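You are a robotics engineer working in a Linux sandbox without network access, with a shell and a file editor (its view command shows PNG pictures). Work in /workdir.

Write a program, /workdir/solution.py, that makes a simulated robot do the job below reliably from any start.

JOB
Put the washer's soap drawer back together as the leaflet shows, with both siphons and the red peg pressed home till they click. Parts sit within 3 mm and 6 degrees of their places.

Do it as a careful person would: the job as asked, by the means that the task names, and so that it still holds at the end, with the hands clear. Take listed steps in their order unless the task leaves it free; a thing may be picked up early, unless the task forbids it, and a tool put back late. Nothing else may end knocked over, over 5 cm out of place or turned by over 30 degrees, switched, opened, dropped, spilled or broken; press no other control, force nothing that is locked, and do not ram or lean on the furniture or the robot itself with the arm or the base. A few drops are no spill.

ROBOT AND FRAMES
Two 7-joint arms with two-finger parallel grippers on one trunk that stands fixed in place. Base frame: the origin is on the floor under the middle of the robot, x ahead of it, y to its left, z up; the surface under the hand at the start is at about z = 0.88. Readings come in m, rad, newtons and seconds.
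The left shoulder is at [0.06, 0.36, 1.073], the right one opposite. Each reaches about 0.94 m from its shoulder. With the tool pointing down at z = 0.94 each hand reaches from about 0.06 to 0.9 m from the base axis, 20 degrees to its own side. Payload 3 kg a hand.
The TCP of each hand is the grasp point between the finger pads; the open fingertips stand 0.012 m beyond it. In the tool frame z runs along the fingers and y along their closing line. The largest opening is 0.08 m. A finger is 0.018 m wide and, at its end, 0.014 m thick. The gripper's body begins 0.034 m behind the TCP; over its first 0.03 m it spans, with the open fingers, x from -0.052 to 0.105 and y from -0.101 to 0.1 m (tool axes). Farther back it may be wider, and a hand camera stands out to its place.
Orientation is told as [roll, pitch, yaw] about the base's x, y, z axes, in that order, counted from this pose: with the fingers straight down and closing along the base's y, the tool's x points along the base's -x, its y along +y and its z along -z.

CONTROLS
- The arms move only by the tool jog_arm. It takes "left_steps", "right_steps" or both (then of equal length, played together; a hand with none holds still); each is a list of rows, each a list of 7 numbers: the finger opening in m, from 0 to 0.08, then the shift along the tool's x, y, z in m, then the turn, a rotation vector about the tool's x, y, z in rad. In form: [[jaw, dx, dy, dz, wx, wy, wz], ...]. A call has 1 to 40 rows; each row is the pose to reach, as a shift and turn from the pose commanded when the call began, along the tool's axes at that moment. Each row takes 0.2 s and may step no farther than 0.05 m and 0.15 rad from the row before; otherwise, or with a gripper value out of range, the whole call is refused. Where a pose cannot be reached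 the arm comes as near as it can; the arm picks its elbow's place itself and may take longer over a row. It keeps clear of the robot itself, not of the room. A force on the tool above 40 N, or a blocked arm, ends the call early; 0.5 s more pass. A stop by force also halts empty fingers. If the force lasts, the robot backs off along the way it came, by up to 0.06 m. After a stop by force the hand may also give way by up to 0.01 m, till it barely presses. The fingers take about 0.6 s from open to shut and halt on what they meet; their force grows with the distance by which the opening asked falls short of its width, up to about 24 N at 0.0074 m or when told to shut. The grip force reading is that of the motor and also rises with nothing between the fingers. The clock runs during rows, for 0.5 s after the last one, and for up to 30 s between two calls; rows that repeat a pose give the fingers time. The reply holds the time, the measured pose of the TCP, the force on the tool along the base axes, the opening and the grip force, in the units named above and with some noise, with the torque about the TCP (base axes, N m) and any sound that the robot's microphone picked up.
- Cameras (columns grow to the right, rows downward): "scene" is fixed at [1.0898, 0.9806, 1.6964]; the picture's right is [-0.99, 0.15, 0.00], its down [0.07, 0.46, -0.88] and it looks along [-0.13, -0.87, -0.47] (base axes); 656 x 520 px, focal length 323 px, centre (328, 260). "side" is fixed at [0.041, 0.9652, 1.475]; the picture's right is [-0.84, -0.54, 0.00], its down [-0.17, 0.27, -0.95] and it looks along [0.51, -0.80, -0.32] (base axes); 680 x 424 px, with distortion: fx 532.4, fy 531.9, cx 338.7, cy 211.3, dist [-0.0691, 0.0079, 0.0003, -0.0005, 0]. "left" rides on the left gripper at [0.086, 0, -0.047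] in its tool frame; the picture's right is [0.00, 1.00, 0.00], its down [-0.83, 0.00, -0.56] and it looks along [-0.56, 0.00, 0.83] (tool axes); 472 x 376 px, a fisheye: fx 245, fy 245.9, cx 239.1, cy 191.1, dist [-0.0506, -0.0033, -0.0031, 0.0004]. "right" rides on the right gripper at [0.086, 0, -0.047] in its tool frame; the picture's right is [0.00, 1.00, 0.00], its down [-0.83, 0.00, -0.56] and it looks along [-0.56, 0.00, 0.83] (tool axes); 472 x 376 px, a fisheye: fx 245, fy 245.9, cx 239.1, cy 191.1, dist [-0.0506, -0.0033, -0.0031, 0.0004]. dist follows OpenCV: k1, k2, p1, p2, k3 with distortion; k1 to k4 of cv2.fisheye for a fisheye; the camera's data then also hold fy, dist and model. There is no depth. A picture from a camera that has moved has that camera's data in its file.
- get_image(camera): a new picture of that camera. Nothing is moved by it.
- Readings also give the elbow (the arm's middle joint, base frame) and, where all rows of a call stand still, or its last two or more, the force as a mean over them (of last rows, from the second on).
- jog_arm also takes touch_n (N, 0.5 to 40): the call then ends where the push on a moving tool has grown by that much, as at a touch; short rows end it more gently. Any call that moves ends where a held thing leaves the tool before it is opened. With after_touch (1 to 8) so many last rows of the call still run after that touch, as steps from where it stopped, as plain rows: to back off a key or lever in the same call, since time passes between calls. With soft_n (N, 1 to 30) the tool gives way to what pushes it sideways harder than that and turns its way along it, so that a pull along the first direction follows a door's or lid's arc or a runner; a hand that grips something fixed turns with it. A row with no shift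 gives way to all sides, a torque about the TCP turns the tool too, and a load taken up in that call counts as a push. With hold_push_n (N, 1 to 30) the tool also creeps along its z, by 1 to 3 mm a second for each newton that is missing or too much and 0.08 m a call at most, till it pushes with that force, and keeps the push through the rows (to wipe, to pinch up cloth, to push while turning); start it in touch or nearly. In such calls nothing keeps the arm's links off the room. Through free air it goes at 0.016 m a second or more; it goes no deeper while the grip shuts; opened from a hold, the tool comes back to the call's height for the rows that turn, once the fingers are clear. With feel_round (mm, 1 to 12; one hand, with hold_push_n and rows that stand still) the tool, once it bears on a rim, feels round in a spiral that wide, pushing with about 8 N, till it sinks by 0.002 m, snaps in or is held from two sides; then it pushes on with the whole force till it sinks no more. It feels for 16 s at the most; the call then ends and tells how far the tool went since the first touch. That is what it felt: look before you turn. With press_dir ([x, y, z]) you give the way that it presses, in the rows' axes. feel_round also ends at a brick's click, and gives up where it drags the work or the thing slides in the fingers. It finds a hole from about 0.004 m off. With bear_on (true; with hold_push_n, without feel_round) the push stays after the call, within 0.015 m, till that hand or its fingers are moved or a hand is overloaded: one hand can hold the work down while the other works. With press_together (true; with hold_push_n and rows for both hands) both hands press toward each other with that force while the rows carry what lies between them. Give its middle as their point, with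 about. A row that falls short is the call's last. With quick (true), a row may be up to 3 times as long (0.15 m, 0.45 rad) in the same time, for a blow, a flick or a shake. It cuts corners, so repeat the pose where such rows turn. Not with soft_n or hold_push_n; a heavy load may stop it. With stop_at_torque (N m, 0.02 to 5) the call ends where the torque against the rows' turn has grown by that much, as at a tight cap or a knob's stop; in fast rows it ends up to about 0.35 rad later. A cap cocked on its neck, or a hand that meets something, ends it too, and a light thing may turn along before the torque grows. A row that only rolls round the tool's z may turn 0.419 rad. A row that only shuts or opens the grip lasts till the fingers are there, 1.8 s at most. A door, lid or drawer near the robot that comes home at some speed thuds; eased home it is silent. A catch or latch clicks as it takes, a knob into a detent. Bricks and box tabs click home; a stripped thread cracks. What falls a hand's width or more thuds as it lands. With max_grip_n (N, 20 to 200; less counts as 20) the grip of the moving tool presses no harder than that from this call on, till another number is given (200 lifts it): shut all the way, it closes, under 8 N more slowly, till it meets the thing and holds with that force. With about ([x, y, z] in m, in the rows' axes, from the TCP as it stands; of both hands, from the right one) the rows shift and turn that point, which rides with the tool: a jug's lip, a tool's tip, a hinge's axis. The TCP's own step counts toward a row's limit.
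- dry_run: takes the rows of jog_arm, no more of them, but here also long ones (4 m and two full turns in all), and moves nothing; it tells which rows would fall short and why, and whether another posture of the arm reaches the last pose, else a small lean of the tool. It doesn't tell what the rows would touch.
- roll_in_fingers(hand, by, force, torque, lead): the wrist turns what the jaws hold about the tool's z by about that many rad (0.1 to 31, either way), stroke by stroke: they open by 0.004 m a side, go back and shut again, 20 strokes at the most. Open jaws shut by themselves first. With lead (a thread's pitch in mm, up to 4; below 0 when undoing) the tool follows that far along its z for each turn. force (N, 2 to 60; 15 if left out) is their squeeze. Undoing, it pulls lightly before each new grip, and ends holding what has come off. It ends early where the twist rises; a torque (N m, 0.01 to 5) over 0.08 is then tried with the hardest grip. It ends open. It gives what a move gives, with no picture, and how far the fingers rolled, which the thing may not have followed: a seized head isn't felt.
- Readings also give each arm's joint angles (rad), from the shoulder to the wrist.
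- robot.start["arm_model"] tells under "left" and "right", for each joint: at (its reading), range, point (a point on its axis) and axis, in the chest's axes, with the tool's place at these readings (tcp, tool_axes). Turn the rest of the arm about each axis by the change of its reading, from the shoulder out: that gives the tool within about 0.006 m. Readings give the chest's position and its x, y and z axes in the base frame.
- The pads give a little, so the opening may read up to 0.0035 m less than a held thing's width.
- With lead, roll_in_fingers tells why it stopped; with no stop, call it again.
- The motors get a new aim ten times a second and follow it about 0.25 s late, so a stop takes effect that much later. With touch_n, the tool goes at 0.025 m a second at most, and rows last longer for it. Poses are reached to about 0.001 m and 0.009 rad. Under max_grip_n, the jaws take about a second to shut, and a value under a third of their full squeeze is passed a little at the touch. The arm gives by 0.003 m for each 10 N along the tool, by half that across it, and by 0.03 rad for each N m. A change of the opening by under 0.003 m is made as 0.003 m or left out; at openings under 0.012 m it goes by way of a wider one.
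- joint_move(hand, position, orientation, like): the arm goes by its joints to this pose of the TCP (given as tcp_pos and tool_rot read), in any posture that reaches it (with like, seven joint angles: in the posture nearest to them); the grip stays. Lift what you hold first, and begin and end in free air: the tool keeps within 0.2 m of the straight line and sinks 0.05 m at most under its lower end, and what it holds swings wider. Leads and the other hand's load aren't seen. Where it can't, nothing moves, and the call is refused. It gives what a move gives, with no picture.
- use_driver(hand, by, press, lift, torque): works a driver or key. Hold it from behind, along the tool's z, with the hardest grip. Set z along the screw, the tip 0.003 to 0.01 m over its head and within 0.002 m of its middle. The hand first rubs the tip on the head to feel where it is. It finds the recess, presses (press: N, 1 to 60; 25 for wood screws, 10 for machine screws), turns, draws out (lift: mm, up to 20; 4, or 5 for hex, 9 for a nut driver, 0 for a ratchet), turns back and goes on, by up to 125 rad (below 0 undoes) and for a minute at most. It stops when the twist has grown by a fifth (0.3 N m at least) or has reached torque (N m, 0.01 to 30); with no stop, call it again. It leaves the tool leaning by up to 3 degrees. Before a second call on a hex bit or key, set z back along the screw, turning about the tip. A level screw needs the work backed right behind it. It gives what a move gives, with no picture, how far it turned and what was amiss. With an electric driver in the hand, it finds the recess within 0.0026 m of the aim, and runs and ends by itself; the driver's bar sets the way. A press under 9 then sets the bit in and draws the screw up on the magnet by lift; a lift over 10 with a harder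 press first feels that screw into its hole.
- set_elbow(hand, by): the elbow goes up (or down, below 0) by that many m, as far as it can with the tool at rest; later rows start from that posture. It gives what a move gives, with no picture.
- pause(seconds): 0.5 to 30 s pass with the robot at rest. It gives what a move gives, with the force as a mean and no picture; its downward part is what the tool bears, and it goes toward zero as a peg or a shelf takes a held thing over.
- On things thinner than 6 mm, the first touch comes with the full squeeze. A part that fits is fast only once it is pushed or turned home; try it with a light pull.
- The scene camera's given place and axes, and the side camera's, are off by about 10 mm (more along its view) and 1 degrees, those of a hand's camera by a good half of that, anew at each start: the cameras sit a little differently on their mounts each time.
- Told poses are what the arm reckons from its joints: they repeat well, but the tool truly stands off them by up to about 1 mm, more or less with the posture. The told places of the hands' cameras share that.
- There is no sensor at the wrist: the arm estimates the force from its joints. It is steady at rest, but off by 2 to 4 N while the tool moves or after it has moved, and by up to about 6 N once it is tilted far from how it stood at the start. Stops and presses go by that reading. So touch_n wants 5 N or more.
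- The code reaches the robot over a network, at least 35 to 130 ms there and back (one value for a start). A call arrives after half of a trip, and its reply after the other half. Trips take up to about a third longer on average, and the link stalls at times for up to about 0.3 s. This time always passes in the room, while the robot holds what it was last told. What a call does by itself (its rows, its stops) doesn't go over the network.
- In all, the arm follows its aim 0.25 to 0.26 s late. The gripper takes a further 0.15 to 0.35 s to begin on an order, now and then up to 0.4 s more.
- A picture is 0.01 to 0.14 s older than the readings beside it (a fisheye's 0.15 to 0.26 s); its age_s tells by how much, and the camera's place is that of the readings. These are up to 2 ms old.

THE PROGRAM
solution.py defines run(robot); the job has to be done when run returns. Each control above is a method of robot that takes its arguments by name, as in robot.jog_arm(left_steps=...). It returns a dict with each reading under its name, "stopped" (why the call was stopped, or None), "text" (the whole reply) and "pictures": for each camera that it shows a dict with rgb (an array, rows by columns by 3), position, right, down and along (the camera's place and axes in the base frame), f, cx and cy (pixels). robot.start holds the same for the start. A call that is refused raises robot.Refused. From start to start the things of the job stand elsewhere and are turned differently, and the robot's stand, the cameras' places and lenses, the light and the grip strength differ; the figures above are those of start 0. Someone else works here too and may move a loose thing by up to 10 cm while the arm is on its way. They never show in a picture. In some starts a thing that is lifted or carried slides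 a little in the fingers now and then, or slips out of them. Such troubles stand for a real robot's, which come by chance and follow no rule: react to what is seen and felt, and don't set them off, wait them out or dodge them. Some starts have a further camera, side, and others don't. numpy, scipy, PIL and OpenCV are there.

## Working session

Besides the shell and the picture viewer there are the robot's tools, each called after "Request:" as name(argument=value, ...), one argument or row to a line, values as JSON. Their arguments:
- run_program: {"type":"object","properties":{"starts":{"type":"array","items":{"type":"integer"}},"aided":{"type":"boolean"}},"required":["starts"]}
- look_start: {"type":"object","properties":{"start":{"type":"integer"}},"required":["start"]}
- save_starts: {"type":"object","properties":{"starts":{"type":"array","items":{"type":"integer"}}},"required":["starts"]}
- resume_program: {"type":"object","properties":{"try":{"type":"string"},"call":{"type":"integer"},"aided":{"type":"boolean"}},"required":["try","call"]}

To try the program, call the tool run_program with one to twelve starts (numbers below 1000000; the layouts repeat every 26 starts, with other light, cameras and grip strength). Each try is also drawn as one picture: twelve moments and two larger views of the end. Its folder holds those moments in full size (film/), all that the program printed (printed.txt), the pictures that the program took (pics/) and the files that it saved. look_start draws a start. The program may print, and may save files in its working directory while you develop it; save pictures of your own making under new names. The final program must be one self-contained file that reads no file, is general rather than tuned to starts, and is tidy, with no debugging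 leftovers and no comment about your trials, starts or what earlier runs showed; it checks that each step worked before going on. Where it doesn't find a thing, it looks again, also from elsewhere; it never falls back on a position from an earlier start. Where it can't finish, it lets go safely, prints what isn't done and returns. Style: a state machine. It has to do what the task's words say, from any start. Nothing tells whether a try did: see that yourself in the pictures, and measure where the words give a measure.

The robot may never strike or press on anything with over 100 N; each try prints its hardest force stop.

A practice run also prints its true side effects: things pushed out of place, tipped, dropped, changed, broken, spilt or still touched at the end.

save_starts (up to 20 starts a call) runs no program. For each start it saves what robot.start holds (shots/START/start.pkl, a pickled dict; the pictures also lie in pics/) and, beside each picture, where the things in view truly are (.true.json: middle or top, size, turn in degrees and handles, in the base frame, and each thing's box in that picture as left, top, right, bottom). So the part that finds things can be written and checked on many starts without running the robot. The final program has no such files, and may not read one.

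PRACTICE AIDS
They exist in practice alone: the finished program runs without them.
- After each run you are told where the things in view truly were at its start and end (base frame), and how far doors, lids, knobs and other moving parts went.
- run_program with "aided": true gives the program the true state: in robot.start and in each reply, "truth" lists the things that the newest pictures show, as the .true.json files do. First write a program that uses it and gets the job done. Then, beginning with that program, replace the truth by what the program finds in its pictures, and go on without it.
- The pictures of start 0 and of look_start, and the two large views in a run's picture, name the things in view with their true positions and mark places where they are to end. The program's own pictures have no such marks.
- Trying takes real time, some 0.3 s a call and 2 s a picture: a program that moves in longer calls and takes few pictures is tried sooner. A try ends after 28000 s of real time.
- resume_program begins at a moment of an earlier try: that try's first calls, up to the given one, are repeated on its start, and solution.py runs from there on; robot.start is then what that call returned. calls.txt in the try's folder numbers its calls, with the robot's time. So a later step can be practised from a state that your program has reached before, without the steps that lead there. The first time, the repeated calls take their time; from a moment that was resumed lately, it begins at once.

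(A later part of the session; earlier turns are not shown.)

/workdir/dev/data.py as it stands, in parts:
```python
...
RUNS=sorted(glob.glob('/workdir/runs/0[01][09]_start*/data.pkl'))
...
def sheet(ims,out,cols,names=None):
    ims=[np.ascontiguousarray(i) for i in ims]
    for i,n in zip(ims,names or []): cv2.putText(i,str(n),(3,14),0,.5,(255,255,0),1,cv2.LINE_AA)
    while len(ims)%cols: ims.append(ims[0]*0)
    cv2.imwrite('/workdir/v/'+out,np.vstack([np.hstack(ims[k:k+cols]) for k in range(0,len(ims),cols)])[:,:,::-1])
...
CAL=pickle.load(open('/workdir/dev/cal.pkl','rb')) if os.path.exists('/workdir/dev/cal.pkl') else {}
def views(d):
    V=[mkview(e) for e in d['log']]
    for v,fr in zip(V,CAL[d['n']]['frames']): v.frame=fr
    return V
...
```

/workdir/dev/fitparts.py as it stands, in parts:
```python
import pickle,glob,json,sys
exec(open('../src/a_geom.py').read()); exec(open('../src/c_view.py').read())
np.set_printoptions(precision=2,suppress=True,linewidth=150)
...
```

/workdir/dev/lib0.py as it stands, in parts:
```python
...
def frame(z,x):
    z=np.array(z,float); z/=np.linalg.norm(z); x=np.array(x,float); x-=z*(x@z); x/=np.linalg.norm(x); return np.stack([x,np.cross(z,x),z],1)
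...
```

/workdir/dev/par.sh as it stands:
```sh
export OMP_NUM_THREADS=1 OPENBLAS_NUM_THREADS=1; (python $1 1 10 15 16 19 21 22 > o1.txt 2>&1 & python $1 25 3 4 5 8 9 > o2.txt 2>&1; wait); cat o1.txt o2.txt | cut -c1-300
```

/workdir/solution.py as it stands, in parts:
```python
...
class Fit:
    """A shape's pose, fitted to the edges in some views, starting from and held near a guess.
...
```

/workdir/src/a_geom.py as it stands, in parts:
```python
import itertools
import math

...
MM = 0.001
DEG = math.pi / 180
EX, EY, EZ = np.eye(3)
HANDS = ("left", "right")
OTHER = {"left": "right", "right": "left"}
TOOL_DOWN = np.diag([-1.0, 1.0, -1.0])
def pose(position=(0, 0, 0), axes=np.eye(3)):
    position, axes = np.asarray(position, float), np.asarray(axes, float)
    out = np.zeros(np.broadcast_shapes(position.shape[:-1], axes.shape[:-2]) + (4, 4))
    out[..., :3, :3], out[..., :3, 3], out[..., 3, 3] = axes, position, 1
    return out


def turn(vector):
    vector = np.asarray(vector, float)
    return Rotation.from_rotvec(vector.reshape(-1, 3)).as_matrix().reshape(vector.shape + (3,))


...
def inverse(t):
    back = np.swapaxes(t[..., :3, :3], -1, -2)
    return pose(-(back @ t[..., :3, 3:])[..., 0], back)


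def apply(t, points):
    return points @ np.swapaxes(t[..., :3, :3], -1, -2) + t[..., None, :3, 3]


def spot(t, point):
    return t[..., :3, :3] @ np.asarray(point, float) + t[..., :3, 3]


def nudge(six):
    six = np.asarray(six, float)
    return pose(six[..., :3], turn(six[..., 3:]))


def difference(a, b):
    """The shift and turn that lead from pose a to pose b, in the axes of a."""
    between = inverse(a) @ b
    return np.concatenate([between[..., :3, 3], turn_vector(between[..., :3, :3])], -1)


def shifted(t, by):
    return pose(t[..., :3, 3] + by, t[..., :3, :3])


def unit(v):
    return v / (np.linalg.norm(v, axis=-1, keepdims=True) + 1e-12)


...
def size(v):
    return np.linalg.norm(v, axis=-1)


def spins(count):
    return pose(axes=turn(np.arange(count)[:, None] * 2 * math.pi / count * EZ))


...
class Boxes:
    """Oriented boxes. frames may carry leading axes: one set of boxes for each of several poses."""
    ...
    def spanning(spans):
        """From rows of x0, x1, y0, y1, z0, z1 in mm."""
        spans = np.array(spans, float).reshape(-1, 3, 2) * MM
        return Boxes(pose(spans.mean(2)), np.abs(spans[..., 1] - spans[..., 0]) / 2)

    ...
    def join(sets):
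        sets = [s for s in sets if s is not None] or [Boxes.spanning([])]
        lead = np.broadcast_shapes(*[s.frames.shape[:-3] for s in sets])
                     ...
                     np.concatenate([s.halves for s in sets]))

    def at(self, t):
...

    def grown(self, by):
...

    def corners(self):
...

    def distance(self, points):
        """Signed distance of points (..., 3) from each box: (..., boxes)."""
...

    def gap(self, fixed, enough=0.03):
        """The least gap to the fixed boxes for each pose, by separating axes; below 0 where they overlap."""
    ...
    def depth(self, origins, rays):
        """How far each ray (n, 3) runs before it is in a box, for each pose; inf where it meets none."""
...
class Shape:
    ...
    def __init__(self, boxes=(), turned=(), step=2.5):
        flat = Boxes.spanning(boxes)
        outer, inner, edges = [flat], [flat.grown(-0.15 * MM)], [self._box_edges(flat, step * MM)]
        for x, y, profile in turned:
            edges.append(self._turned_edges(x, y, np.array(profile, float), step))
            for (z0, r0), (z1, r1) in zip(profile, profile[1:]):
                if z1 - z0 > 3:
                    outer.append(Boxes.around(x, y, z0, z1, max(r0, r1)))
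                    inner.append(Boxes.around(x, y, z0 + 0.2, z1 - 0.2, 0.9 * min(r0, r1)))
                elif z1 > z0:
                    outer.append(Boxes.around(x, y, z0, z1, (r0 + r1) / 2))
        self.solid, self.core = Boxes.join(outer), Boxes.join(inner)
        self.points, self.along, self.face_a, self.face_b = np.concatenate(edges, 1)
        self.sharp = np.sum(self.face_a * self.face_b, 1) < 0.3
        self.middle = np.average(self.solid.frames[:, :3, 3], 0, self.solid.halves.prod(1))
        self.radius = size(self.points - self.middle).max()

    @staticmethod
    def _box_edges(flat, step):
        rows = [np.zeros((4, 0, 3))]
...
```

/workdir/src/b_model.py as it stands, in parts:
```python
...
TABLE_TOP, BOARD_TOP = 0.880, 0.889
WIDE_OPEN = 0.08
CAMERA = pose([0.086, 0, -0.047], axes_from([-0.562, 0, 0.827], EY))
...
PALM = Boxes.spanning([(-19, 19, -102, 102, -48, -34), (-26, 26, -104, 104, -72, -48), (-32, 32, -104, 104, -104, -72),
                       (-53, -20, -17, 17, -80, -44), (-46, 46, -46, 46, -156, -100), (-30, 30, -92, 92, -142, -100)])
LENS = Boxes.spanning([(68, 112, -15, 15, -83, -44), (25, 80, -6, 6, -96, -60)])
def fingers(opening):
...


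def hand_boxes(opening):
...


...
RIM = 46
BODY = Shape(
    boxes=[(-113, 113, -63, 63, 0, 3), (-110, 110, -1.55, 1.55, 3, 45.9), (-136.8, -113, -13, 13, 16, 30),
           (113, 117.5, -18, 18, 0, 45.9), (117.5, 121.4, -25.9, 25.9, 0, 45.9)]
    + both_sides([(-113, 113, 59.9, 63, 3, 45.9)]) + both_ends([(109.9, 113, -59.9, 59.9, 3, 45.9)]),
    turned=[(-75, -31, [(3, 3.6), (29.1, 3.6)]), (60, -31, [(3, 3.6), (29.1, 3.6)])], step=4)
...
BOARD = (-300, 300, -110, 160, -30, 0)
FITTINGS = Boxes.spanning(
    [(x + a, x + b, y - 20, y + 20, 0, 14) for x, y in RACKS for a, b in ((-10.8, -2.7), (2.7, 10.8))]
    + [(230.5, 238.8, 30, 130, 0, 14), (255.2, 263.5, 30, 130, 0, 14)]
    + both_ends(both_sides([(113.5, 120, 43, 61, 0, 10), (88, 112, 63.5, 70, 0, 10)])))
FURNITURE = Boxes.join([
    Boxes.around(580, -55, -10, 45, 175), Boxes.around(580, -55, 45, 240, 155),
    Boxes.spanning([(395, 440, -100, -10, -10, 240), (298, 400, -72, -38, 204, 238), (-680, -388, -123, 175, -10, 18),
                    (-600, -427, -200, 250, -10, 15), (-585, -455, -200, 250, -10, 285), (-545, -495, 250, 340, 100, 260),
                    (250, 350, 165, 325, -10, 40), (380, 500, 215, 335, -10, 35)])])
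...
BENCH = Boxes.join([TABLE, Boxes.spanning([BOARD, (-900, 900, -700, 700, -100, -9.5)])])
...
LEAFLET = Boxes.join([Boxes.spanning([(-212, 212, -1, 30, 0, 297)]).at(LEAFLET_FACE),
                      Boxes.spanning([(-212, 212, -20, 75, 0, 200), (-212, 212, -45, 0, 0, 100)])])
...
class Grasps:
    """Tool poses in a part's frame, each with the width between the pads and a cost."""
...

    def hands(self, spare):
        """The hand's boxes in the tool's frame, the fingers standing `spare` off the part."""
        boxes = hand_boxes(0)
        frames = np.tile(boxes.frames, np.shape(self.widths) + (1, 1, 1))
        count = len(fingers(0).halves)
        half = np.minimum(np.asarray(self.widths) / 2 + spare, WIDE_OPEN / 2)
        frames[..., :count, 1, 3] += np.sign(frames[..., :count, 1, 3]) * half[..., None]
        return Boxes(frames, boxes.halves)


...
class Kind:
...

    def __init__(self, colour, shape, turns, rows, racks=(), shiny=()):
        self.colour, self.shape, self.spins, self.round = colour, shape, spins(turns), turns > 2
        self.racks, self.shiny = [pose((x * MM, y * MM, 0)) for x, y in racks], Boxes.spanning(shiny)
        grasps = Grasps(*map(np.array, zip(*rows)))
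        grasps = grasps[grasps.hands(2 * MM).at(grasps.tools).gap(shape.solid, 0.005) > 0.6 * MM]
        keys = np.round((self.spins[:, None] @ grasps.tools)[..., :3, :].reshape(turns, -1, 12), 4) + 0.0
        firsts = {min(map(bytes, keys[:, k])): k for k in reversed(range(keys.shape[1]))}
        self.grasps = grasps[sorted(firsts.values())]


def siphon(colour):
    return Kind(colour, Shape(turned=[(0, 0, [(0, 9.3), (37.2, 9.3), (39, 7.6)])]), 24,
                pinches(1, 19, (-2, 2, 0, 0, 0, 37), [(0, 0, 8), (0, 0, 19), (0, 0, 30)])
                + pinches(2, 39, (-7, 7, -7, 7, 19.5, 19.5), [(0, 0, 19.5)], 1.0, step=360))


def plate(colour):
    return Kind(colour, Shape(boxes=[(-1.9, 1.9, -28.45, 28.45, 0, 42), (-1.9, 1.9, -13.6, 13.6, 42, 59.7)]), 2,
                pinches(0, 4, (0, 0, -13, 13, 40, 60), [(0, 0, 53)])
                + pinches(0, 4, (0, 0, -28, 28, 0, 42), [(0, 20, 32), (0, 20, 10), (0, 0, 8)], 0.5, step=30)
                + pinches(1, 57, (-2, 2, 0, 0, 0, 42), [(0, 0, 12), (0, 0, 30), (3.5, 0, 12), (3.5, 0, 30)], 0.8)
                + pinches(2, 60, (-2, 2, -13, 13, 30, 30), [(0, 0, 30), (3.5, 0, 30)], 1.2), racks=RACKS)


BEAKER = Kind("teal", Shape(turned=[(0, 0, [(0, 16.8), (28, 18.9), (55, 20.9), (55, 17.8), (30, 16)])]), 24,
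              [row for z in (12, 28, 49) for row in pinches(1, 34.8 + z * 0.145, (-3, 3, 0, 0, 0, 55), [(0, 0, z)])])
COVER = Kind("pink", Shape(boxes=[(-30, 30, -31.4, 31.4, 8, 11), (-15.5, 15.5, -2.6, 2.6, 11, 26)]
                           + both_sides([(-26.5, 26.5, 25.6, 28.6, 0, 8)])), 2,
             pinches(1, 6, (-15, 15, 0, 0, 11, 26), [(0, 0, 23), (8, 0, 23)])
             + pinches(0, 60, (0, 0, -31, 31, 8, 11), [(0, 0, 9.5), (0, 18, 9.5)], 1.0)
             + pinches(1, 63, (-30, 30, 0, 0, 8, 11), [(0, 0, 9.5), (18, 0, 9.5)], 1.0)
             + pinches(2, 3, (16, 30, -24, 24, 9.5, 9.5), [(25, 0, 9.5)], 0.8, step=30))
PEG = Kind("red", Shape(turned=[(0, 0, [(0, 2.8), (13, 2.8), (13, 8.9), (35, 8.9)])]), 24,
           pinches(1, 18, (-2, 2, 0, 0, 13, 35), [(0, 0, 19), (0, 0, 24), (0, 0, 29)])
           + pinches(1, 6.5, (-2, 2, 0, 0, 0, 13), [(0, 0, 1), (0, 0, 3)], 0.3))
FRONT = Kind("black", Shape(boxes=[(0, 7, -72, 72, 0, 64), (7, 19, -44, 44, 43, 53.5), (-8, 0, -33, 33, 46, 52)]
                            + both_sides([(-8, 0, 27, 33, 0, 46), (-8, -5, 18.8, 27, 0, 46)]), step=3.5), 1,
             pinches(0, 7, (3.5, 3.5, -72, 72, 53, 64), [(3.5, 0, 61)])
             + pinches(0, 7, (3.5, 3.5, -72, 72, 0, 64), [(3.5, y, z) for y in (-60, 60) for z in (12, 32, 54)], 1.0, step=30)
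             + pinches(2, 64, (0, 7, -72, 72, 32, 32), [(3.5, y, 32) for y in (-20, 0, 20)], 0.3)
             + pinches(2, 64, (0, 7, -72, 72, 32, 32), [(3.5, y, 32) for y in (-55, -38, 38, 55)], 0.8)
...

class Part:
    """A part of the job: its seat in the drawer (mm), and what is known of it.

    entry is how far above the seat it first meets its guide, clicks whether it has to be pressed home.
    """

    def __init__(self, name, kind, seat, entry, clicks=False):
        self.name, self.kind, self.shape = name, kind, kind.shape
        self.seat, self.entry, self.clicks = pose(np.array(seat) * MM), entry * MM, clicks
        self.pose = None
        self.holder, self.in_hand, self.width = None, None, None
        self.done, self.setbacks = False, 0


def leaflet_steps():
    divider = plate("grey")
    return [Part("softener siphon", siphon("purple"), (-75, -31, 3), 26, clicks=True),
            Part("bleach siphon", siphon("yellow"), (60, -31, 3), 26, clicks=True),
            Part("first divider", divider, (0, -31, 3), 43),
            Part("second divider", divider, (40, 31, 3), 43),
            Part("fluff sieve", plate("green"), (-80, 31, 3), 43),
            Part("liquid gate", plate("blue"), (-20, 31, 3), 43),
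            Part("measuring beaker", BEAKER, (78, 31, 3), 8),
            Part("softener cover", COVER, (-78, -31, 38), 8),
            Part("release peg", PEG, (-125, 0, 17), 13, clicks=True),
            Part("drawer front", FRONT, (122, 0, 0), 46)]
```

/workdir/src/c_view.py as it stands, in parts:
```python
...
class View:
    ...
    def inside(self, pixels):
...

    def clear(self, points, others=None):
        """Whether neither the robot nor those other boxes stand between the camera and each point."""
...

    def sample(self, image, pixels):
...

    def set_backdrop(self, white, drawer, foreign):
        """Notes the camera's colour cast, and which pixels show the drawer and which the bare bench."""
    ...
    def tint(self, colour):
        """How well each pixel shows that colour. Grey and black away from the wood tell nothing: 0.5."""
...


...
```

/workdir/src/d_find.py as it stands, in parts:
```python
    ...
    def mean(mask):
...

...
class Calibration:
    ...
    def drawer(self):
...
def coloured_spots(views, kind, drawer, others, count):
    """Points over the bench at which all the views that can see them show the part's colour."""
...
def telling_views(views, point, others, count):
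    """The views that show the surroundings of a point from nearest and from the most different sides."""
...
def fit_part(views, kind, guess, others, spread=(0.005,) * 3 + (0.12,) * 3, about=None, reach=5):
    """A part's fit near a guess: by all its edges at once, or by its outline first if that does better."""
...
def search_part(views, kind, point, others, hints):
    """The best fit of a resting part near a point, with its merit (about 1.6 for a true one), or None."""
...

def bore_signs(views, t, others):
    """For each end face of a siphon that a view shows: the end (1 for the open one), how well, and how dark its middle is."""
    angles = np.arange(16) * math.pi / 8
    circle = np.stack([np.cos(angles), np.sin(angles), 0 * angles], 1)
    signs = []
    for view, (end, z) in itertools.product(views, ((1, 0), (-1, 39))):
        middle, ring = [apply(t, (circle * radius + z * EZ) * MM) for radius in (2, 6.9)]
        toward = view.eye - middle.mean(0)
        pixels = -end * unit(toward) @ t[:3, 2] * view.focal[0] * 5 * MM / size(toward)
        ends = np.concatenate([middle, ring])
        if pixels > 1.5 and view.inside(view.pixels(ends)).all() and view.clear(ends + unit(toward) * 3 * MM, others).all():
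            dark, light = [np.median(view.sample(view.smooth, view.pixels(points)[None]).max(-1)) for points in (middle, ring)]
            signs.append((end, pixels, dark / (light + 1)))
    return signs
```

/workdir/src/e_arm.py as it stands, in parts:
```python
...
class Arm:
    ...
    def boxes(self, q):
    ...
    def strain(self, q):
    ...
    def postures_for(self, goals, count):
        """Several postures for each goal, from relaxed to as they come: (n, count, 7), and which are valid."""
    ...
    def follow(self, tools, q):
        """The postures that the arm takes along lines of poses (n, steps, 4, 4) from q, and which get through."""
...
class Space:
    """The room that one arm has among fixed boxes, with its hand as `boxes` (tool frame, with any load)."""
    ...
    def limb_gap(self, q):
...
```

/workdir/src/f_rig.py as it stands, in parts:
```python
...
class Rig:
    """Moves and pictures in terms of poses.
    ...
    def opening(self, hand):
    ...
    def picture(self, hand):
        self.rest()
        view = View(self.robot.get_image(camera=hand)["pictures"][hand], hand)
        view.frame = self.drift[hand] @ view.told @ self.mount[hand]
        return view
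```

View /workdir/v/a.png

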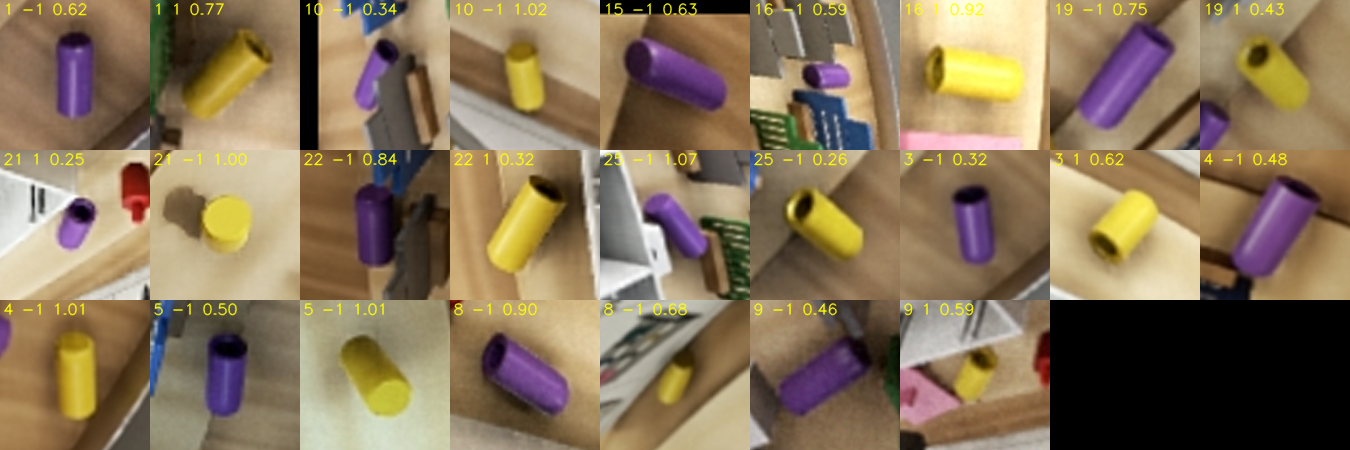

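```bash
cd /workdir; python - <<'E'
s=open('src/b_model.py').read()
s=s.replace('''        half = np.minimum(np.asarray(self.widths) / 2 + spare, WIDE_OPEN / 2)
        frames[..., :count, 1, 3] += np.sign(frames[..., :count, 1, 3]) * half[..., None]
''','''        frames[..., :count, 1, 3] += np.sign(frames[..., :count, 1, 3]) * self.openings(spare)[..., None] / 2
''')
s=s.replace('''    def hands(self, spare):''','''    def openings(self, spare):
        return np.clip(np.asarray(self.widths) + 2 * spare, 12.5 * MM, WIDE_OPEN)

    def hands(self, spare):''')
s=s.replace('''        grasps = grasps[grasps.hands(2 * MM).at(grasps.tools).gap(shape.solid, 0.005) > 0.6 * MM]
''','''        for back in (0, 10 * MM, 20 * MM, 35 * MM):
            grasps = grasps[grasps.hands(2.5 * MM).at(backed(grasps.tools, back)).gap(shape.solid, 0.005) > 0.6 * MM]
''')
s=s.replace("(3.5, 0, 12), (3.5, 0, 30)], 0.8)","(5, 0, 12), (5, 0, 30)], 0.8)").replace("[(0, 0, 30), (3.5, 0, 30)], 1.2)","[(0, 0, 30), (5, 0, 30)], 1.2)")
a=s.index('class Part:')
s=s[:a]+'''class Part:
    """A part of the job: its seat in the drawer, and what is known of it.

    Above the seat (all in mm), it meets its guide at `entry` and is let go at `release`.
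    """

    def __init__(self, name, kind, seat, entry, release=0, clicks=False):
        self.name, self.kind, self.shape, self.clicks = name, kind, kind.shape, clicks
        self.seat, self.entry, self.release = pose(np.array(seat) * MM), entry * MM, release * MM
        self.hover = max((RIM + 7) * MM - self.seat[2, 3], self.entry + 7 * MM)
        self.pose, self.bore = None, 0.0
        self.holder, self.grasp = None, None
        self.done, self.setbacks = False, 0


def leaflet_steps():
    divider = plate("grey")
    return [Part("softener siphon", siphon("purple"), (-75, -31, 3), 26, 10, clicks=True),
            Part("bleach siphon", siphon("yellow"), (60, -31, 3), 26, 10, clicks=True),
            Part("first divider", divider, (0, -31, 3), 43),
            Part("second divider", divider, (40, 31, 3), 43),
            Part("fluff sieve", plate("green"), (-80, 31, 3), 43),
            Part("liquid gate", plate("blue"), (-20, 31, 3), 43),
            Part("measuring beaker", BEAKER, (78, 31, 3), 8, 1.5),
            Part("softener cover", COVER, (-78, -31, 38), 8),
            Part("release peg", PEG, (-125, 0, 17), 13, 5, clicks=True),
            Part("drawer front", FRONT, (122, 0, 0), 46)]
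'''
s=s.replace('''def __init__(self, colour, shape, turns, rows, racks=(), shiny=()):
        self.colour, self.shape, self.spins, self.round = colour, shape, spins(turns), turns > 2
''','''def __init__(self, colour, shape, turns, rows, racks=(), shiny=(), bored=False):
        self.colour, self.shape, self.spins, self.round, self.bored = colour, shape, spins(turns), turns > 2, bored
''').replace("[(0, 0, 19.5)], 1.0, step=360))","[(0, 0, 19.5)], 1.0, step=360), bored=True)")
open('src/b_model.py','w').write(s)
s=open('src/a_geom.py').read()
s=s.replace('''def unit(v):''','''def raised(t, by):
    return shifted(t, by * EZ)


def backed(tool, by):
    return tool @ pose((0, 0, -by))


def unit(v):''')
open('src/a_geom.py','w').write(s)
s=open('src/d_find.py').read()
a=s.index('def bore_signs')
s=s[:a]+'''def bore_evidence(view, t, others):
    """Above 0 where the view bears out which end of a siphon is the open one, below 0 where it speaks against it."""
    angles = np.arange(16) * math.pi / 8
    circle = np.stack([np.cos(angles), np.sin(angles), 0 * angles], 1)
    evidence = 0.0
    for end, z in ((1, 0), (-1, 39)):
        points = apply(t, (np.concatenate([circle * radius for radius in (1.5, 3.5, 7)]) + z * EZ) * MM)
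        toward = view.eye - points.mean(0)
        pixels = -end * unit(toward) @ t[:3, 2] * view.focal[0] * 5 * MM / size(toward)
        if pixels > 1.5 and np.all(view.inside(view.pixels(points)) & view.clear(points + unit(toward) * 3 * MM, others)):
            light = view.sample(view.smooth, view.pixels(points)[None])[0].max(-1)
            share = np.percentile(light[:32], 25) / (np.median(light[32:]) + 1)
            evidence += end * pixels ** 2 * np.clip(0.72 - share, -0.25, 0.25)
    return evidence
'''
open('src/d_find.py','w').write(s)
E
cat > src/g_scene.py <<'E'


# ---------------------------------------------------------------------------
# What is known of the bench
# ---------------------------------------------------------------------------

class Scene:
    """Where the drawer, the leaflet and the parts are, and the pictures since anything was last moved."""

    def __init__(self, rig):
        self.rig, self.parts, self.views = rig, leaflet_steps(), []
        self.bench = self.drawer = self.leaflet = None
        self.white = {hand: np.ones(3) for hand in HANDS}

    def furniture(self):
        return Boxes.join([FURNITURE.at(self.bench), LEAFLET.at(self.leaflet)])

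    def things(self, without=None):
        """Everything on the bench but that part, and but what the hands hold."""
        resting = [part.shape.solid.at(part.pose) for part in self.parts
                   if part is not without and part.pose is not None and not part.holder]
        return Boxes.join([BODY.solid.at(self.drawer), Boxes.join([FITTINGS, BENCH]).at(self.bench), self.furniture()] + resting)

    def load(self, hand):
        return next((part for part in self.parts if part.holder == hand), None)

    def hand(self, hand):
        """The boxes of a hand and its load, in the tool's frame."""
        part = self.load(hand)
        return Boxes.join([hand_boxes(self.rig.opening(hand)), part and part.shape.solid.at(inverse(part.grasp.tools))])

    def limb(self, hand):
        return Boxes.join([self.rig.arms[hand].boxes(self.rig.joints(hand)), self.hand(hand).at(self.rig.tool(hand))])

    def held_pose(self, part):
        return self.rig.tool(part.holder) @ inverse(part.grasp.tools)

    def goal(self, part):
        return self.drawer @ part.seat

    def look(self, hand):
        """A new picture, set right by what it shows of the drawer."""
        rig, view = self.rig, self.rig.picture(hand)
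        loads = [part.shape.solid.at(self.held_pose(part) if part.holder else part.pose)
                 for part in self.parts if part.pose is not None]
        bare = inverse(rig.drift[hand]) @ view.frame
        fit = Fit([view], BODY, rig.drift[hand] @ self.drawer, [MM] * 3 + [0.003] * 3, about=view.frame, start=self.drawer,
                  reaches=(3, 2, 1.5), others=Boxes.join(loads + [self.furniture()]))
        view.drawer_fit = fit
        if fit.count > 80 and fit.support > 0.5:
            view.frame = self.drawer @ inverse(fit.pose) @ view.frame
            rig.drift[hand] = view.frame @ inverse(bare)
        return self.keep(view)

    def keep(self, view):
        view.set_backdrop(self.white[view.hand], self.drawer, self.furniture())
        self.views.append(view)
        return view

    def search(self, part):
        """Looks for a resting part in the pictures at hand. Returns the merit of the best find."""
        others = self.things(part)
        hints = [self.bench @ rack for rack in part.kind.racks] + [self.goal(part)] + [part.pose] * (part.pose is not None)
        points = coloured_spots(self.views, part.kind, self.bench, others, 4)
        if part.pose is not None:
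            points.sort(key=lambda point: size(point - part.pose[:3, 3]) > 0.07)
        best, merit = None, 0
        for point in points:
            best, merit = max((best, merit), search_part(self.views, part.kind, point, others, hints), key=lambda find: find[1])
            if merit > 1.3:
                break
        part.pose, part.bore = best.pose if merit > 1 else None, 0.0
        if part.pose is not None:
            self.weigh_bore(part, self.views)
        return merit

    def weigh_bore(self, part, views):
        """Turns a siphon's pose end for end where the pictures show its bore at the other end."""
        if part.kind.bored:
            part.bore += sum(bore_evidence(view, part.pose, self.things(part)) for view in views)
            if part.bore < 0:
                over = pose((0, 0, 39 * MM), turn(math.pi * EX))
                part.pose, part.bore = part.pose @ over, -part.bore
                if part.holder:
                    part.grasp.tools = inverse(over) @ part.grasp.tools

    def confirm(self, part, view):
        """Whether the newest picture shows a resting part where it was; if so its pose is refined."""
        others = self.things(part)
        fit = fit_part([view], part.kind, part.pose, others, [1.5 * MM] * 3 + [0.03] * 3)
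        if fit.count < 15:
            return True
        if fit.support + colour_share(view, part.kind, fit.pose, others) < 0.95:
            return False
        earlier = telling_views([v for v in self.views if v is not view] or [view], spot(part.pose, part.shape.middle), others, 2)
        part.pose = fit_part([view] + earlier, part.kind, part.pose, others, [2 * MM] * 3 + [0.05] * 3).pose
        self.weigh_bore(part, [view])
        return True

    def take(self, part, hand):
        """Notes that the fingers have shut on a part, which brings it midway between the pads and flat to them."""
        planned, held = part.grasp, inverse(part.pose) @ self.rig.tool(hand)
        off = difference(planned.tools, held) * (1, 0, 1, 0, 1, 0)
        part.holder, part.grasp = hand, Grasps(planned.tools @ nudge(off), planned.widths, planned.costs)
        part.pose, self.views = self.held_pose(part), []

    def measure_hold(self, part, views):
        """Fits the part in the fingers. Returns the fit's merit."""
        tool, others, guess = self.rig.tool(part.holder), self.things(part), self.held_pose(part)
        spread = (4 * MM, 0.6 * MM, 4 * MM, 0.012, 0.12, 0.012)

        def merit(fit):
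            return fit.support + np.mean([colour_share(view, part.kind, fit.pose, others) for view in views])

        best = fit_part(views, part.kind, guess, others, spread, tool, reach=8)
        if merit(best) < 1.35:
            slides = [tool @ nudge((x, 0, z, 0, angle, 0)) @ inverse(tool) @ guess
                      for x, z, angle in itertools.product((-5 * MM, 0, 5 * MM), (0, 6 * MM), (-0.2, 0, 0.2))]
            best = max([best] + [fit_part(views, part.kind, slid, others, spread, tool, reach=8) for slid in slides], key=merit)
        if best.count > 15 and merit(best) > 0.9:
            part.grasp.tools = inverse(best.pose) @ tool
        part.pose = self.held_pose(part)
        self.weigh_bore(part, views)
        return merit(best) if best.count > 15 else 1.0
E
cat >> src/d_find.py <<'E'


def colour_share(view, kind, t, others):
    """How much of what the view would show of a part at that pose has its colour."""
    points = apply(t, kind.shape.filling)
    pixels = view.pixels(points)
    seen = view.inside(pixels) & view.clear(points, Boxes.join([others, kind.shiny.at(t)]))
    return (view.sample(view.tint(kind.colour), pixels[None])[0] @ seen + 2) / (seen.sum() + 3)
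E
python - <<'E'
s=open('/workdir/src/a_geom.py').read()
s=s.replace("""        self.radius = size(self.points - self.middle).max()
""","""        self.radius = size(self.points - self.middle).max()
        filling = np.random.default_rng(0).uniform(self.points.min(0), self.points.max(0), (3000, 3))
        self.filling = filling[self.core.distance(filling).min(1) < 0][:150]
""")
open('/workdir/src/a_geom.py','w').write(s)
s=open('/workdir/src/f_rig.py').read()
s=s.replace("""        view.frame = self.drift[hand] @ view.told @ self.mount[hand]
""","""        view.frame = self.drift[hand] @ view.told @ self.mount[hand]
        other = OTHER[hand]
        view.hides = Boxes.join([Boxes.join([fingers(self.opening(hand)), PALM]).at(self.tool(hand)),
                                 hand_boxes(self.opening(other)).at(self.tool(other)), self.arms[other].boxes(self.joints(other))])
""")
open('/workdir/src/f_rig.py','w').write(s)
E
cat > src/h_plan.py <<'E'


# ---------------------------------------------------------------------------
# Planning: grasps, passes from hand to hand, and places to look from
# ---------------------------------------------------------------------------

APPROACH, LIFT, ABOVE_HOVER, SPARE = 55 * MM, 60 * MM, 35 * MM, 4 * MM
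PASS_COST = 2.0
Stance = namedtuple("Stance", "cost hand tool joints grasp spare")


def least_gap(boxes, lines, fixed, need):
    """The least gap of the boxes along lines of poses (n, steps, 4, 4); it stops looking where that is under `need`."""
    gaps = np.full(len(lines), 0.012)
    frames = np.broadcast_to(boxes.frames, (len(lines),) + boxes.frames.shape[-3:])
    for k in range(lines.shape[1]):
        some = gaps >= need
        gaps[some] = np.minimum(gaps[some], Boxes(frames[some], boxes.halves).at(lines[some, k]).gap(fixed, 0.012))
    return gaps


def crowding(gaps, need):
    return np.where(gaps >= need, np.maximum(1 - gaps / (6 * MM), 0), np.inf)


def lean(tools):
    return 1 + tools[..., 2, 2]


class Planner:
    def __init__(self, rig, scene):
        self.rig, self.scene = rig, scene
        self.rng = np.random.default_rng(0)
        self.parked = {hand: Boxes.join([]) for hand in HANDS}
        self.partners = {}

    def postures(self, hand, lines, fixed):
        """For lines of poses, the best posture to begin each in, and its cost (inf where there is none)."""
        arm, count = self.rig.arms[hand], 4
        if not len(lines):
            return np.zeros((0, 7)), np.zeros(0)
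        starts, ok = arm.postures_for(lines[:, 0], count)
        costs = np.full(ok.shape, np.inf)
        if ok.any():
            path, through = arm.follow(lines[np.nonzero(ok)[0]], starts[ok])
            gaps = np.full(len(path), -1.0)
            gaps[through] = Space(arm, None, fixed).limb_gap(path[through][:, [0, len(lines[0]) // 2, -1]]).min(1, initial=1)
            costs[ok] = 0.25 * arm.strain(path).max(1) + crowding(gaps / 3, MM / 3)
        best = (costs + 0.02 * size(starts - self.rig.joints(hand))).argmin(1)
        return starts[np.arange(len(lines)), best], costs[np.arange(len(lines)), best]

    def stances(self, hand, lines, costs, fixed, grasps=None, spares=None, most=900):
        """The cheapest lines that the arm can follow, as stances with their index."""
        some = np.argsort(costs)[:min(most, np.isfinite(costs).sum())]
        joints, effort = self.postures(hand, lines[some], fixed)
        found = [(Stance(costs[k] + e, hand, lines[k, 0], q, grasps and grasps[k], None if spares is None else spares[k]), k)
                 for k, q, e in zip(some, joints, effort) if np.isfinite(e)]
        return sorted(found, key=lambda pair: pair[0].cost)

    def _round_about(self, part, hand):
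        return Boxes.join([self.scene.things(part), self.parked[OTHER[hand]]])

    @staticmethod
    def spun(kind, grasps):
        """Each grasp in each of the part's like turns, and which grasp each of these came from."""
        spin, index = np.divmod(np.arange(len(kind.spins) * len(grasps.costs)), len(grasps.costs))
        return Grasps(kind.spins[spin] @ grasps.tools[index], grasps.widths[index], grasps.costs[index]), index

    def picks(self, part):
        """Ways to take a resting part, with the index of their grasp."""
        grasps, index = self.spun(part.kind, part.kind.grasps)
        keep = lean(part.pose @ grasps.tools) < 1.02
        grasps, index, things = grasps[keep], index[keep], self.scene.things(part)
        tools = part.pose @ grasps.tools
        lines = np.stack([backed(tools, back) for back in (APPROACH, 30 * MM, 12 * MM, 0)]
                         + [raised(tools, up) for up in (20 * MM, 40 * MM, LIFT)], 1)
        costs, spares = np.full(len(tools), np.inf), np.zeros(len(tools))
        for spare, extra in ((2.5 * MM, 1.0), (4.5 * MM, 0.4), (8 * MM, 0.0)):
            some = np.nonzero(np.isfinite(costs) | (extra == 1.0))[0]
            gaps = least_gap(grasps[some].hands(spare), lines[some][:, [3, 2, 1, 0, 4, 5, 6]], things, 0.7 * MM)
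            trial = crowding(gaps, 0.7 * MM) + extra
            better = some[trial < costs[some]]
            costs[better], spares[better] = trial[trial < costs[some]], spare
        costs += grasps.costs + 0.8 * lean(tools)
        return [(stance, index[k]) for hand in HANDS
                for stance, k in self.stances(hand, lines[:, [0, 1, 3, 5, 6]], costs, self._round_about(part, hand), grasps, spares)]

    def placings(self, part, grasps, hands):
        """Ways to bring a part to its seat with these grasps, with the index of their grasp."""
        grasps, index = self.spun(part.kind, grasps)
        tools = self.scene.goal(part) @ grasps.tools
        keep = lean(tools) < 0.6
        grasps, index, tools = grasps[keep], index[keep], tools[keep]
        heights = np.linspace(part.hover + ABOVE_HOVER, part.release, 6)
        lines = np.stack([raised(tools, up) for up in heights] + [backed(raised(tools, part.release), back)
                                                                  for back in (15 * MM, 30 * MM, APPROACH)], 1)
        gaps = least_gap(grasps.hands(SPARE), lines[:, [5, 4, 6, 3, 7, 2, 8, 1, 0]], self.scene.things(part), 0.7 * MM)
        costs = crowding(gaps, 0.7 * MM) + grasps.costs + 2.5 * lean(tools)
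        return [(stance, index[k]) for hand in hands
                for stance, k in self.stances(hand, lines[:, [0, 2, 4, 5, 8]], costs, self._round_about(part, hand), grasps)]

    def pairings(self, kind, held, grasps):
        """The cost of each of these grasps (as spun) for a second hand, while the first one holds the part."""
        fixed = Boxes.join([held.hands(SPARE).at(backed(held.tools, back)) for back in (0, 20 * MM)] + [held.hands(0).at(held.tools)])
        costs = np.full(len(grasps.costs), np.inf)
        facing = grasps.tools[:, :3, 2] @ held.tools[:3, 2]
        bodies = [Boxes.join([PALM, LENS])]
        some = np.nonzero(facing < 0.75)[0]
        lines = np.stack([backed(grasps.tools[some], back) for back in (0, 15 * MM, 35 * MM)], 1)
        wide = least_gap(bodies[0].grown(8 * MM), lines[:, :1], fixed, 0)
        some, lines, wide = some[wide >= 0], lines[wide >= 0], wide[wide >= 0]
        gaps = least_gap(grasps[some].hands(6 * MM), lines, fixed, 2 * MM)
        costs[some] = crowding(gaps, 2 * MM) + 0.5 * crowding(wide / 2, 0) + 0.6 * np.maximum(facing[some] + 0.3, 0)
        return costs

    def onward(self, part, passes):
        """For each hand, what it costs to get from each grasp to the seat with at most so many passes."""
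        kind = part.kind
        tables = {hand: np.full(len(kind.grasps.costs), np.inf) for hand in HANDS}
        for stance, k in self.placings(part, kind.grasps, HANDS):
            tables[stance.hand][k] = min(tables[stance.hand][k], stance.cost)
        yield tables
        grasps = self.spun(kind, kind.grasps)[0]
        for _ in range(passes):
            before, tables = tables, {hand: table.copy() for hand, table in tables.items()}
            for hand in HANDS:
                table = before[OTHER[hand]].copy()
                for _ in range(6):
                    k = table.argmin()
                    if np.isinf(table[k]):
                        break
                    if (kind, k) not in self.partners:
                        self.partners[kind, k] = self.pairings(kind, kind.grasps[k], grasps).reshape(len(kind.spins), -1).min(0)
                    through = before[OTHER[hand]][k] + PASS_COST + self.partners[kind, k] + kind.grasps.costs
                    tables[hand] = np.minimum(tables[hand], through)
                    alike = size(difference(kind.grasps.tools[k], kind.grasps.tools) * (40, 40, 40, 1, 1, 1))
                    table += 1.5 * np.exp(-alike ** 2)
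                    table[k] = np.inf
            yield tables

    def pick_plans(self, part):
        """Ways to take the part from which it can be brought to its seat, the best first."""
        picks, plans = self.picks(part), []
        for passes, tables in enumerate(self.onward(part, 2) if picks else []):
            plans = [stance._replace(cost=stance.cost + tables[stance.hand][k]) for stance, k in picks]
            plans = sorted((plan for plan in plans if np.isfinite(plan.cost)), key=lambda plan: plan.cost)
            if plans and (passes or plans[0].cost < min(stance.cost for stance, _ in picks) + PASS_COST + 1):
                break
        return plans

    def place_plans(self, part):
        held = Grasps(part.grasp.tools[None], np.array([part.grasp.widths]), np.zeros(1))
        return [stance for stance, _ in self.placings(part, held, [part.holder])]

    def pass_plans(self, part):
        """Pairs of stances, the giver's and the taker's, for passing the part to the other hand."""
        taker = OTHER[part.holder]
        grasps, index = self.spun(part.kind, part.kind.grasps)
        pairing = self.pairings(part.kind, part.grasp, grasps)
        for tables in self.onward(part, 1):
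            costs = pairing + tables[taker][index]
            for _ in range(6):
                k = costs.argmin()
                if np.isinf(costs[k]):
                    break
                yield from self._meetings(part, grasps[k])[:2]
                costs += 0.7 * np.exp(-size(difference(grasps.tools[k], grasps.tools)[:, 3:]) ** 2)
                costs[k] = np.inf

    def _meetings(self, part, grasp):
        giver, taker, things = part.holder, OTHER[part.holder], self.scene.things(part)
        count = 6000
        places = self.rng.uniform((0.36, -0.25, TABLE_TOP + 0.06), (0.68, 0.25, TABLE_TOP + 0.38), (count, 3))
        poses = pose(places, Rotation.random(count, random_state=self.rng).as_matrix())
        tools = {giver: poses @ part.grasp.tools, taker: poses @ grasp.tools}
        across = (tools["right"][:, 1, 2] - tools["left"][:, 1, 2])
        costs = 5 * (places[:, 2] - TABLE_TOP) + 6 * np.maximum(0.12 - BODY.solid.at(self.scene.drawer).distance(
            places * (1, 1, 0) + BOARD_TOP * EZ).min(1), 0) + 0.3 * (lean(tools[giver]) + lean(tools[taker])) - 0.5 * across
        costs[(across < 0.3) | (np.maximum(lean(tools[giver]), lean(tools[taker])) > 1.35)] = np.inf
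        lines = {giver: np.stack([tools[giver], backed(tools[giver], APPROACH)], 1),
                 taker: np.stack([backed(tools[taker], APPROACH), tools[taker]], 1)}
        for hand in HANDS:
            some = np.isfinite(costs)
            costs[some] += crowding(least_gap(hand_boxes(0.05).grown(6 * MM), lines[hand][some], things, 6 * MM), 6 * MM)
        takers = {k: stance for stance, k in self.stances(taker, lines[taker], costs, things, most=400)}
        costs = np.array([takers[k].cost if k in takers else np.inf for k in range(count)])
        pairs = []
        for stance, k in self.stances(giver, lines[giver], costs, things)[:20]:
            giving, taking = [self.rig.arms[s.hand].boxes(s.joints) for s in (stance, takers[k])]
            if giving.gap(taking, 0.06) > 0.04:
                pairs.append((stance, takers[k]._replace(grasp=grasp, spare=6 * MM)))
        return pairs

    def press_plans(self, part, hand):
        """Stances from which the shut fingertips come down on top of a part that stands in its seat."""
        top = self.scene.goal(part) @ pose(part.shape.points[:, 2].max() * EZ)
        leans = pose(axes=turn(np.array([0, 0.25, -0.25])[:, None] * EY) @ TOOL_DOWN)
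        tools = backed((top @ spins(24)[:, None] @ leans).reshape(-1, 4, 4), 12 * MM)
        lines = np.stack([raised(tools, up) for up in (APPROACH, 30 * MM, 12 * MM, 0)], 1)
        costs = crowding(least_gap(hand_boxes(0), lines, self.scene.things(part), MM), MM) + 20 * lean(tools)
        return sorted((stance._replace(cost=stance.cost + 0.5 * (h != hand)) for h in HANDS
                       for stance, _ in self.stances(h, lines, costs, self._round_about(part, h))), key=lambda stance: stance.cost)

    def put_down_plans(self, part):
        """Stances over free places on the table; from there the hand goes straight down."""
        hand, count, things = part.holder, 1500, self.scene.things(part)
        axes = turn(self.rng.normal(size=(count, 3)) * (0.3, 0.3, 0)) @ turn(self.rng.uniform(-3.2, 3.2, (count, 1)) * EZ) @ TOOL_DOWN
        tools = pose(self.rng.uniform((0.36, -0.35, 0), (0.85, 0.35, 0), (count, 3)), axes)
        tools[:, 2, 3] = TABLE_TOP + 2 * MM - self.scene.hand(hand).at(tools).corners()[..., 2].min(1)
        fall = apply(tools @ inverse(part.grasp.tools), part.shape.points)[..., 2].min(1) - TABLE_TOP
        upright = Boxes(*[array[things.corners().reshape(-1, 8, 3)[..., 2].max(1) > TABLE_TOP + 4 * MM]
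                          for array in (things.frames, things.halves)])
        room = upright.distance(tools[:, :3, 3]).min(1)
        lines = np.stack([raised(tools, LIFT), raised(tools, 30 * MM), tools], 1)
        costs = (crowding(least_gap(self.scene.hand(hand), lines, upright, 8 * MM), 8 * MM) + 60 * fall + lean(tools)
                 + 25 * np.maximum(0.11 - room, 0) + 2 * size(tools[:, :2, 3] - (0.5, 0)))
        return [stance for stance, _ in self.stances(hand, lines, costs, self._round_about(part, hand), most=100)]

    def viewpoints(self, hand, points, distance, merit, without=None, fixed=None):
        """Stances from which the camera sees the points from about that far; merit rates directions and tool poses."""
        count, aim, rng = 2500, points.mean(0), self.rng
        fixed = fixed or Boxes.join([self.scene.things(), self.scene.limb(OTHER[hand])])
        screens = Boxes.join([self.scene.things(without), hand_boxes(self.rig.opening(OTHER[hand])).at(self.rig.tool(OTHER[hand]))])
        axes = turn(rng.normal(size=(count, 3)) * (0.45, 0.45, 0)) @ turn(rng.uniform(-3.2, 3.2, (count, 1)) * EZ) @ TOOL_DOWN
        rays = unit(rng.uniform((-0.45, -0.5, 1), (0.45, 0.1, 1), (count, 3)))
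        ranges = distance * rng.uniform(0.85, 1.6, count)
        tools = pose(aim - (axes @ apply(CAMERA, rays * ranges[:, None])[..., None])[..., 0], axes)
        eyes = spot(tools, CAMERA[:3, 3])
        costs = 2 * np.abs(ranges / distance - 1) + 0.5 * lean(tools) + size(rays - (0, -0.2, 1)) - merit(unit(eyes - aim), tools)
        costs += crowding(least_gap(self.scene.hand(hand).grown(4 * MM), tools[:, None], fixed, 9 * MM), 9 * MM)
        some = np.argsort(costs)[:min(500, np.isfinite(costs).sum())]
        toward = (eyes[some, None] - points).reshape(-1, 3)
        hidden = screens.depth(np.tile(points, (len(some), 1)), unit(toward)) < size(toward)
        return [stance for stance, _ in self.stances(hand, tools[some, None], costs[some] + 5 * hidden.reshape(
            len(some), len(points)).mean(1), fixed, most=120)]
E
sed -i 's/^import math$/import math\nfrom collections import namedtuple/' src/a_geom.py
cd dev; cat >> data.py <<'E'
class FakeRobot:
    class Refused(Exception): pass
    def __init__(s,start): s.start=start
def offline(n):
    d=load([f for f in RUNS if f'start{n}/' in f][0]); fd=pickle.load(open(f'/workdir/dev/found{n}.pkl','rb'))
    rig=Rig(FakeRobot(d['start'])); S=Scene(rig); S.bench=S.drawer=CAL[n]['drawer']; S.leaflet=fd['L']
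    for p in S.parts: p.pose=fd['poses'].get(p.name)
    return rig,S,Planner(rig,S)
E
cat > t_plan.py <<'E'
exec(open('data.py').read())
for n in map(int,sys.argv[1:]):
    rig,S,PL=offline(n); o=[]; T0=time.time()
    for p in S.parts:
        t0=time.time(); plans=PL.pick_plans(p); s=p.kind.colour[:3]+' '
        if not plans: s+=f'NOPICK({len(PL.picks(p))})'
        else:
            b=plans[0]; s+=f'{b.hand[0]}{b.cost:.1f}/{math.acos(1-lean(b.tool))/DEG:.0f}'; p.holder,p.grasp=b.hand,b.grasp
            for k in range(3):
                pl=PL.place_plans(p)
                if pl: s+=f'>{math.acos(min(1,1-lean(pl[0].tool)))/DEG:.0f}'; break
                m=next(PL.pass_plans(p),None)
                if m is None: s+=' NOPASS'; break
                s+=f'~{m[0].tool[2,3]:.2f}'; p.holder,p.grasp=m[1].hand,m[1].grasp
            p.holder=None
        p.pose=S.goal(p); o.append(s+(f' t{time.time()-t0:.0f}' if time.time()-t0>8 else ''))
    print(n,' | '.join(o),f't{time.time()-T0:.0f}',flush=True)
E
bash par.sh t_plan.py
```

```text
1 pur NOPICK(0) | yel NOPICK(0) | gre l0.1/0>0 | gre l0.2/15>15 | gre l0.1/0>0 | blu l0.1/0>0 | tea r5.9/30~0.99~0.99>0 | pin r0.9/14>15 | red l3.4/1~1.02>0 | bla r0.8/0>0 t18
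10 pur NOPICK(0) | yel NOPICK(0) | gre l0.1/0>0 | gre l0.2/14>15 | gre l0.1/0>0 | blu l0.2/0>0 | tea l4.0/33~1.03>0 | pin NOPICK(1) | red l4.8/30~1.08>15 | bla NOPICK(0) t13
15 pur NOPICK(0) | yel NOPICK(2) | gre l0.1/1>0 | gre l0.3/15>15 | gre l0.1/0>0 | blu l0.2/0>0 | tea r2.1/0>0 | pin r0.8/15>15 | red l4.8/17~1.00>0 | bla r3.1/0>0 t16
16 pur NOPICK(0) | yel NOPICK(0) | gre r0.1/0>0 | gre r0.1/0>0 | gre r0.2/0>0 | blu r0.3/15>15 | tea NOPICK(0) | pin r0.8/15>15 | red r5.1/18~1.04>0 | bla r3.1/0>0 t11
19 pur NOPICK(0) | yel r3.8/6~1.07>15 | gre r0.1/0>0 | gre l3.2/1~1.00>15 | gre r0.1/1>0 | blu r0.1/0>0 | tea r2.1/0>0 | pin NOPICK(5) | red r3.4/2~1.03>0 | bla r3.0/3>0 t19
21 pur NOPICK(0) | yel NOPICK(44) | gre NOPICK(22) | gre NOPICK(21) | gre r0.7/0>0 | blu r1.2/0>0 | tea l2.6/0>0 | pin NOPICK(3) | red NOPICK(9) t8 | bla l0.7/2>0 t25
22 pur NOPICK(0) | yel l3.1/44>45 | gre l0.1/0>0 | gre l0.1/0>0 | gre l0.1/0>0 | blu l0.1/0>0 | tea r5.9/30~0.97~0.99>0 | pin r0.3/0>0 | red l3.4/2~1.07>0 | bla r6.7/53~1.01>0 t21
25 pur NOPICK(0) | yel l4.0/1>60 | gre l0.1/0>0 | gre l0.2/15>15 | gre l0.1/0>0 | blu l0.1/0>0 | tea r5.6/15~1.03~0.99>0 | pin NOPICK(0) | red l4.0/4~1.07>15 | bla l7.8/60~1.02>0 t20
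3 pur NOPICK(0) | yel NOPICK(2) | gre l0.1/0>0 | gre l0.1/0>0 | gre l0.1/0>0 | blu l0.1/0>0 | tea r2.1/1>0 | pin r0.1/0>0 | red l3.5/3~1.02>0 | bla NOPICK(0) t17
4 pur NOPICK(0) | yel NOPICK(0) | gre l3.2/1~0.98>15 | gre l0.2/15>15 | gre l0.1/0>0 | blu l0.2/1>0 | tea r2.3/0>0 | pin NOPICK(0) | red l5.5/17~1.00>0 | bla NOPICK(0) t13
5 pur l5.6/0~1.01>15 | yel l0.3/16>15 | gre r0.1/0>0 | gre r0.2/1>0 | gre l0.1/0>0 | blu r0.6/30>30 | tea r2.2/0>0 | pin r2.1/30>30 | red r5.0/18~1.03>0 | bla r3.3/2>0 t17
8 pur NOPICK(0) | yel NOPICK(0) | gre l0.1/0>0 | gre l0.1/0>0 | gre l0.1/0>0 | blu l0.1/0>0 | tea r2.2/0>0 | pin r0.8/14>15 | red l3.5/3~1.02>0 | bla l6.9/60~1.02>0 t13
9 pur NOPICK(0) | yel NOPICK(0) | gre l0.1/1>0 | gre l0.1/1>0 | gre l0.1/0>0 | blu l0.1/0>0 | tea r2.1/0>0 | pin NOPICK(1) | red l3.4/1~1.02>0 | bla NOPICK(0) t15
```

```bash
cd /workdir/dev; cat >> data.py <<'E'
def topmap(S,sc=.6,extra=[]):
    im=np.full((int(520*sc),int(900*sc),3),255,np.uint8); B=inverse(S.bench)
    pr=lambda P:(apply(B,P)[:,:2]*1e3*(1,-1)+(450,290))*sc
    def dr(Bx,col):
        for c in Bx.corners().reshape(-1,8,3): cv2.polylines(im,[cv2.convexHull(np.round(pr(c)*8).astype(np.int32))],True,col,1,cv2.LINE_AA,3)
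    dr(Boxes.join([BODY.solid,FITTINGS,Boxes.spanning([BOARD])]).at(S.bench),(170,170,170)); dr(S.furniture(),(200,160,120))
    C=dict(purple=(140,0,200),yellow=(210,180,0),grey=(80,80,80),green=(0,150,0),blue=(0,0,255),teal=(0,150,150),pink=(255,100,180),red=(255,0,0),black=(0,0,0))
    for p in S.parts:
        if p.pose is not None: dr(p.shape.solid.at(p.pose),C[p.kind.colour])
    for Bx,c in extra: dr(Bx,c)
    return im
E
cat > s1.py <<'E'
exec(open('data.py').read())
ims=[];N=[]
for n in (1,10,15,16,19,21,22,25,3,4,8,9):
    rig,S,PL=offline(n); ims.append(topmap(S,.7)); N.append(f"{n} {S.bench[:2,3]}"); o=[]
    for p in S.parts[:2]+S.parts[6:]:
        g,i=PL.spun(p.kind,p.kind.grasps); T=p.pose@g.tools; k=lean(T)<1.02; g=g[k]; T=T[k]
        a=g.hands(2.5*MM).at(T); th=S.things(p); nf=6
        f=Boxes(a.frames[:,:nf],a.halves[:nf]).gap(th)>.0007; al=a.gap(th)>.0007
        o.append(f"{p.kind.colour[:3]} {f.sum()}/{al.sum()}/{len(PL.picks(p))}")
    print(n,*o)
sheet(ims,'a.png',3,N)
E
python s1.py
```

```text
1 pur 2/1/0 yel 0/0/0 tea 1304/428/74 pin 110/27/25 red 1174/295/246 bla 78/28/38
10 pur 0/0/0 yel 26/0/0 tea 174/92/182 pin 106/3/3 red 1016/224/32 bla 76/20/0
15 pur 60/16/0 yel 10/7/2 tea 596/227/181 pin 122/46/25 red 1058/247/38 bla 70/30/8
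16 pur 6/1/0 yel 2/0/0 tea 146/40/0 pin 100/41/35 red 1026/175/36 bla 82/19/11
19 pur 4/0/0 yel 12/5/3 tea 1162/151/143 pin 110/7/7 red 1076/84/91 bla 58/32/10
21 pur 12/9/0 yel 1272/305/44 tea 1352/440/108 pin 106/23/2 red 962/261/14 bla 70/18/9
22 pur 6/2/0 yel 10/5/8 tea 1148/338/63 pin 116/17/18 red 1078/299/231 bla 50/18/8
25 pur 0/0/0 yel 50/20/4 tea 1198/433/144 pin 122/3/0 red 1010/211/134 bla 68/36/4
3 pur 0/0/0 yel 8/2/2 tea 1262/572/597 pin 114/37/34 red 1016/209/183 bla 20/0/0
4 pur 20/5/0 yel 0/0/0 tea 1270/252/125 pin 110/2/2 red 980/135/26 bla 6/4/0
8 pur 0/0/0 yel 0/0/0 tea 1238/152/89 pin 110/30/30 red 950/228/189 bla 72/29/8
9 pur 0/0/0 yel 2/0/0 tea 1120/562/447 pin 110/29/28 red 1044/271/235 bla 49/0/0
```

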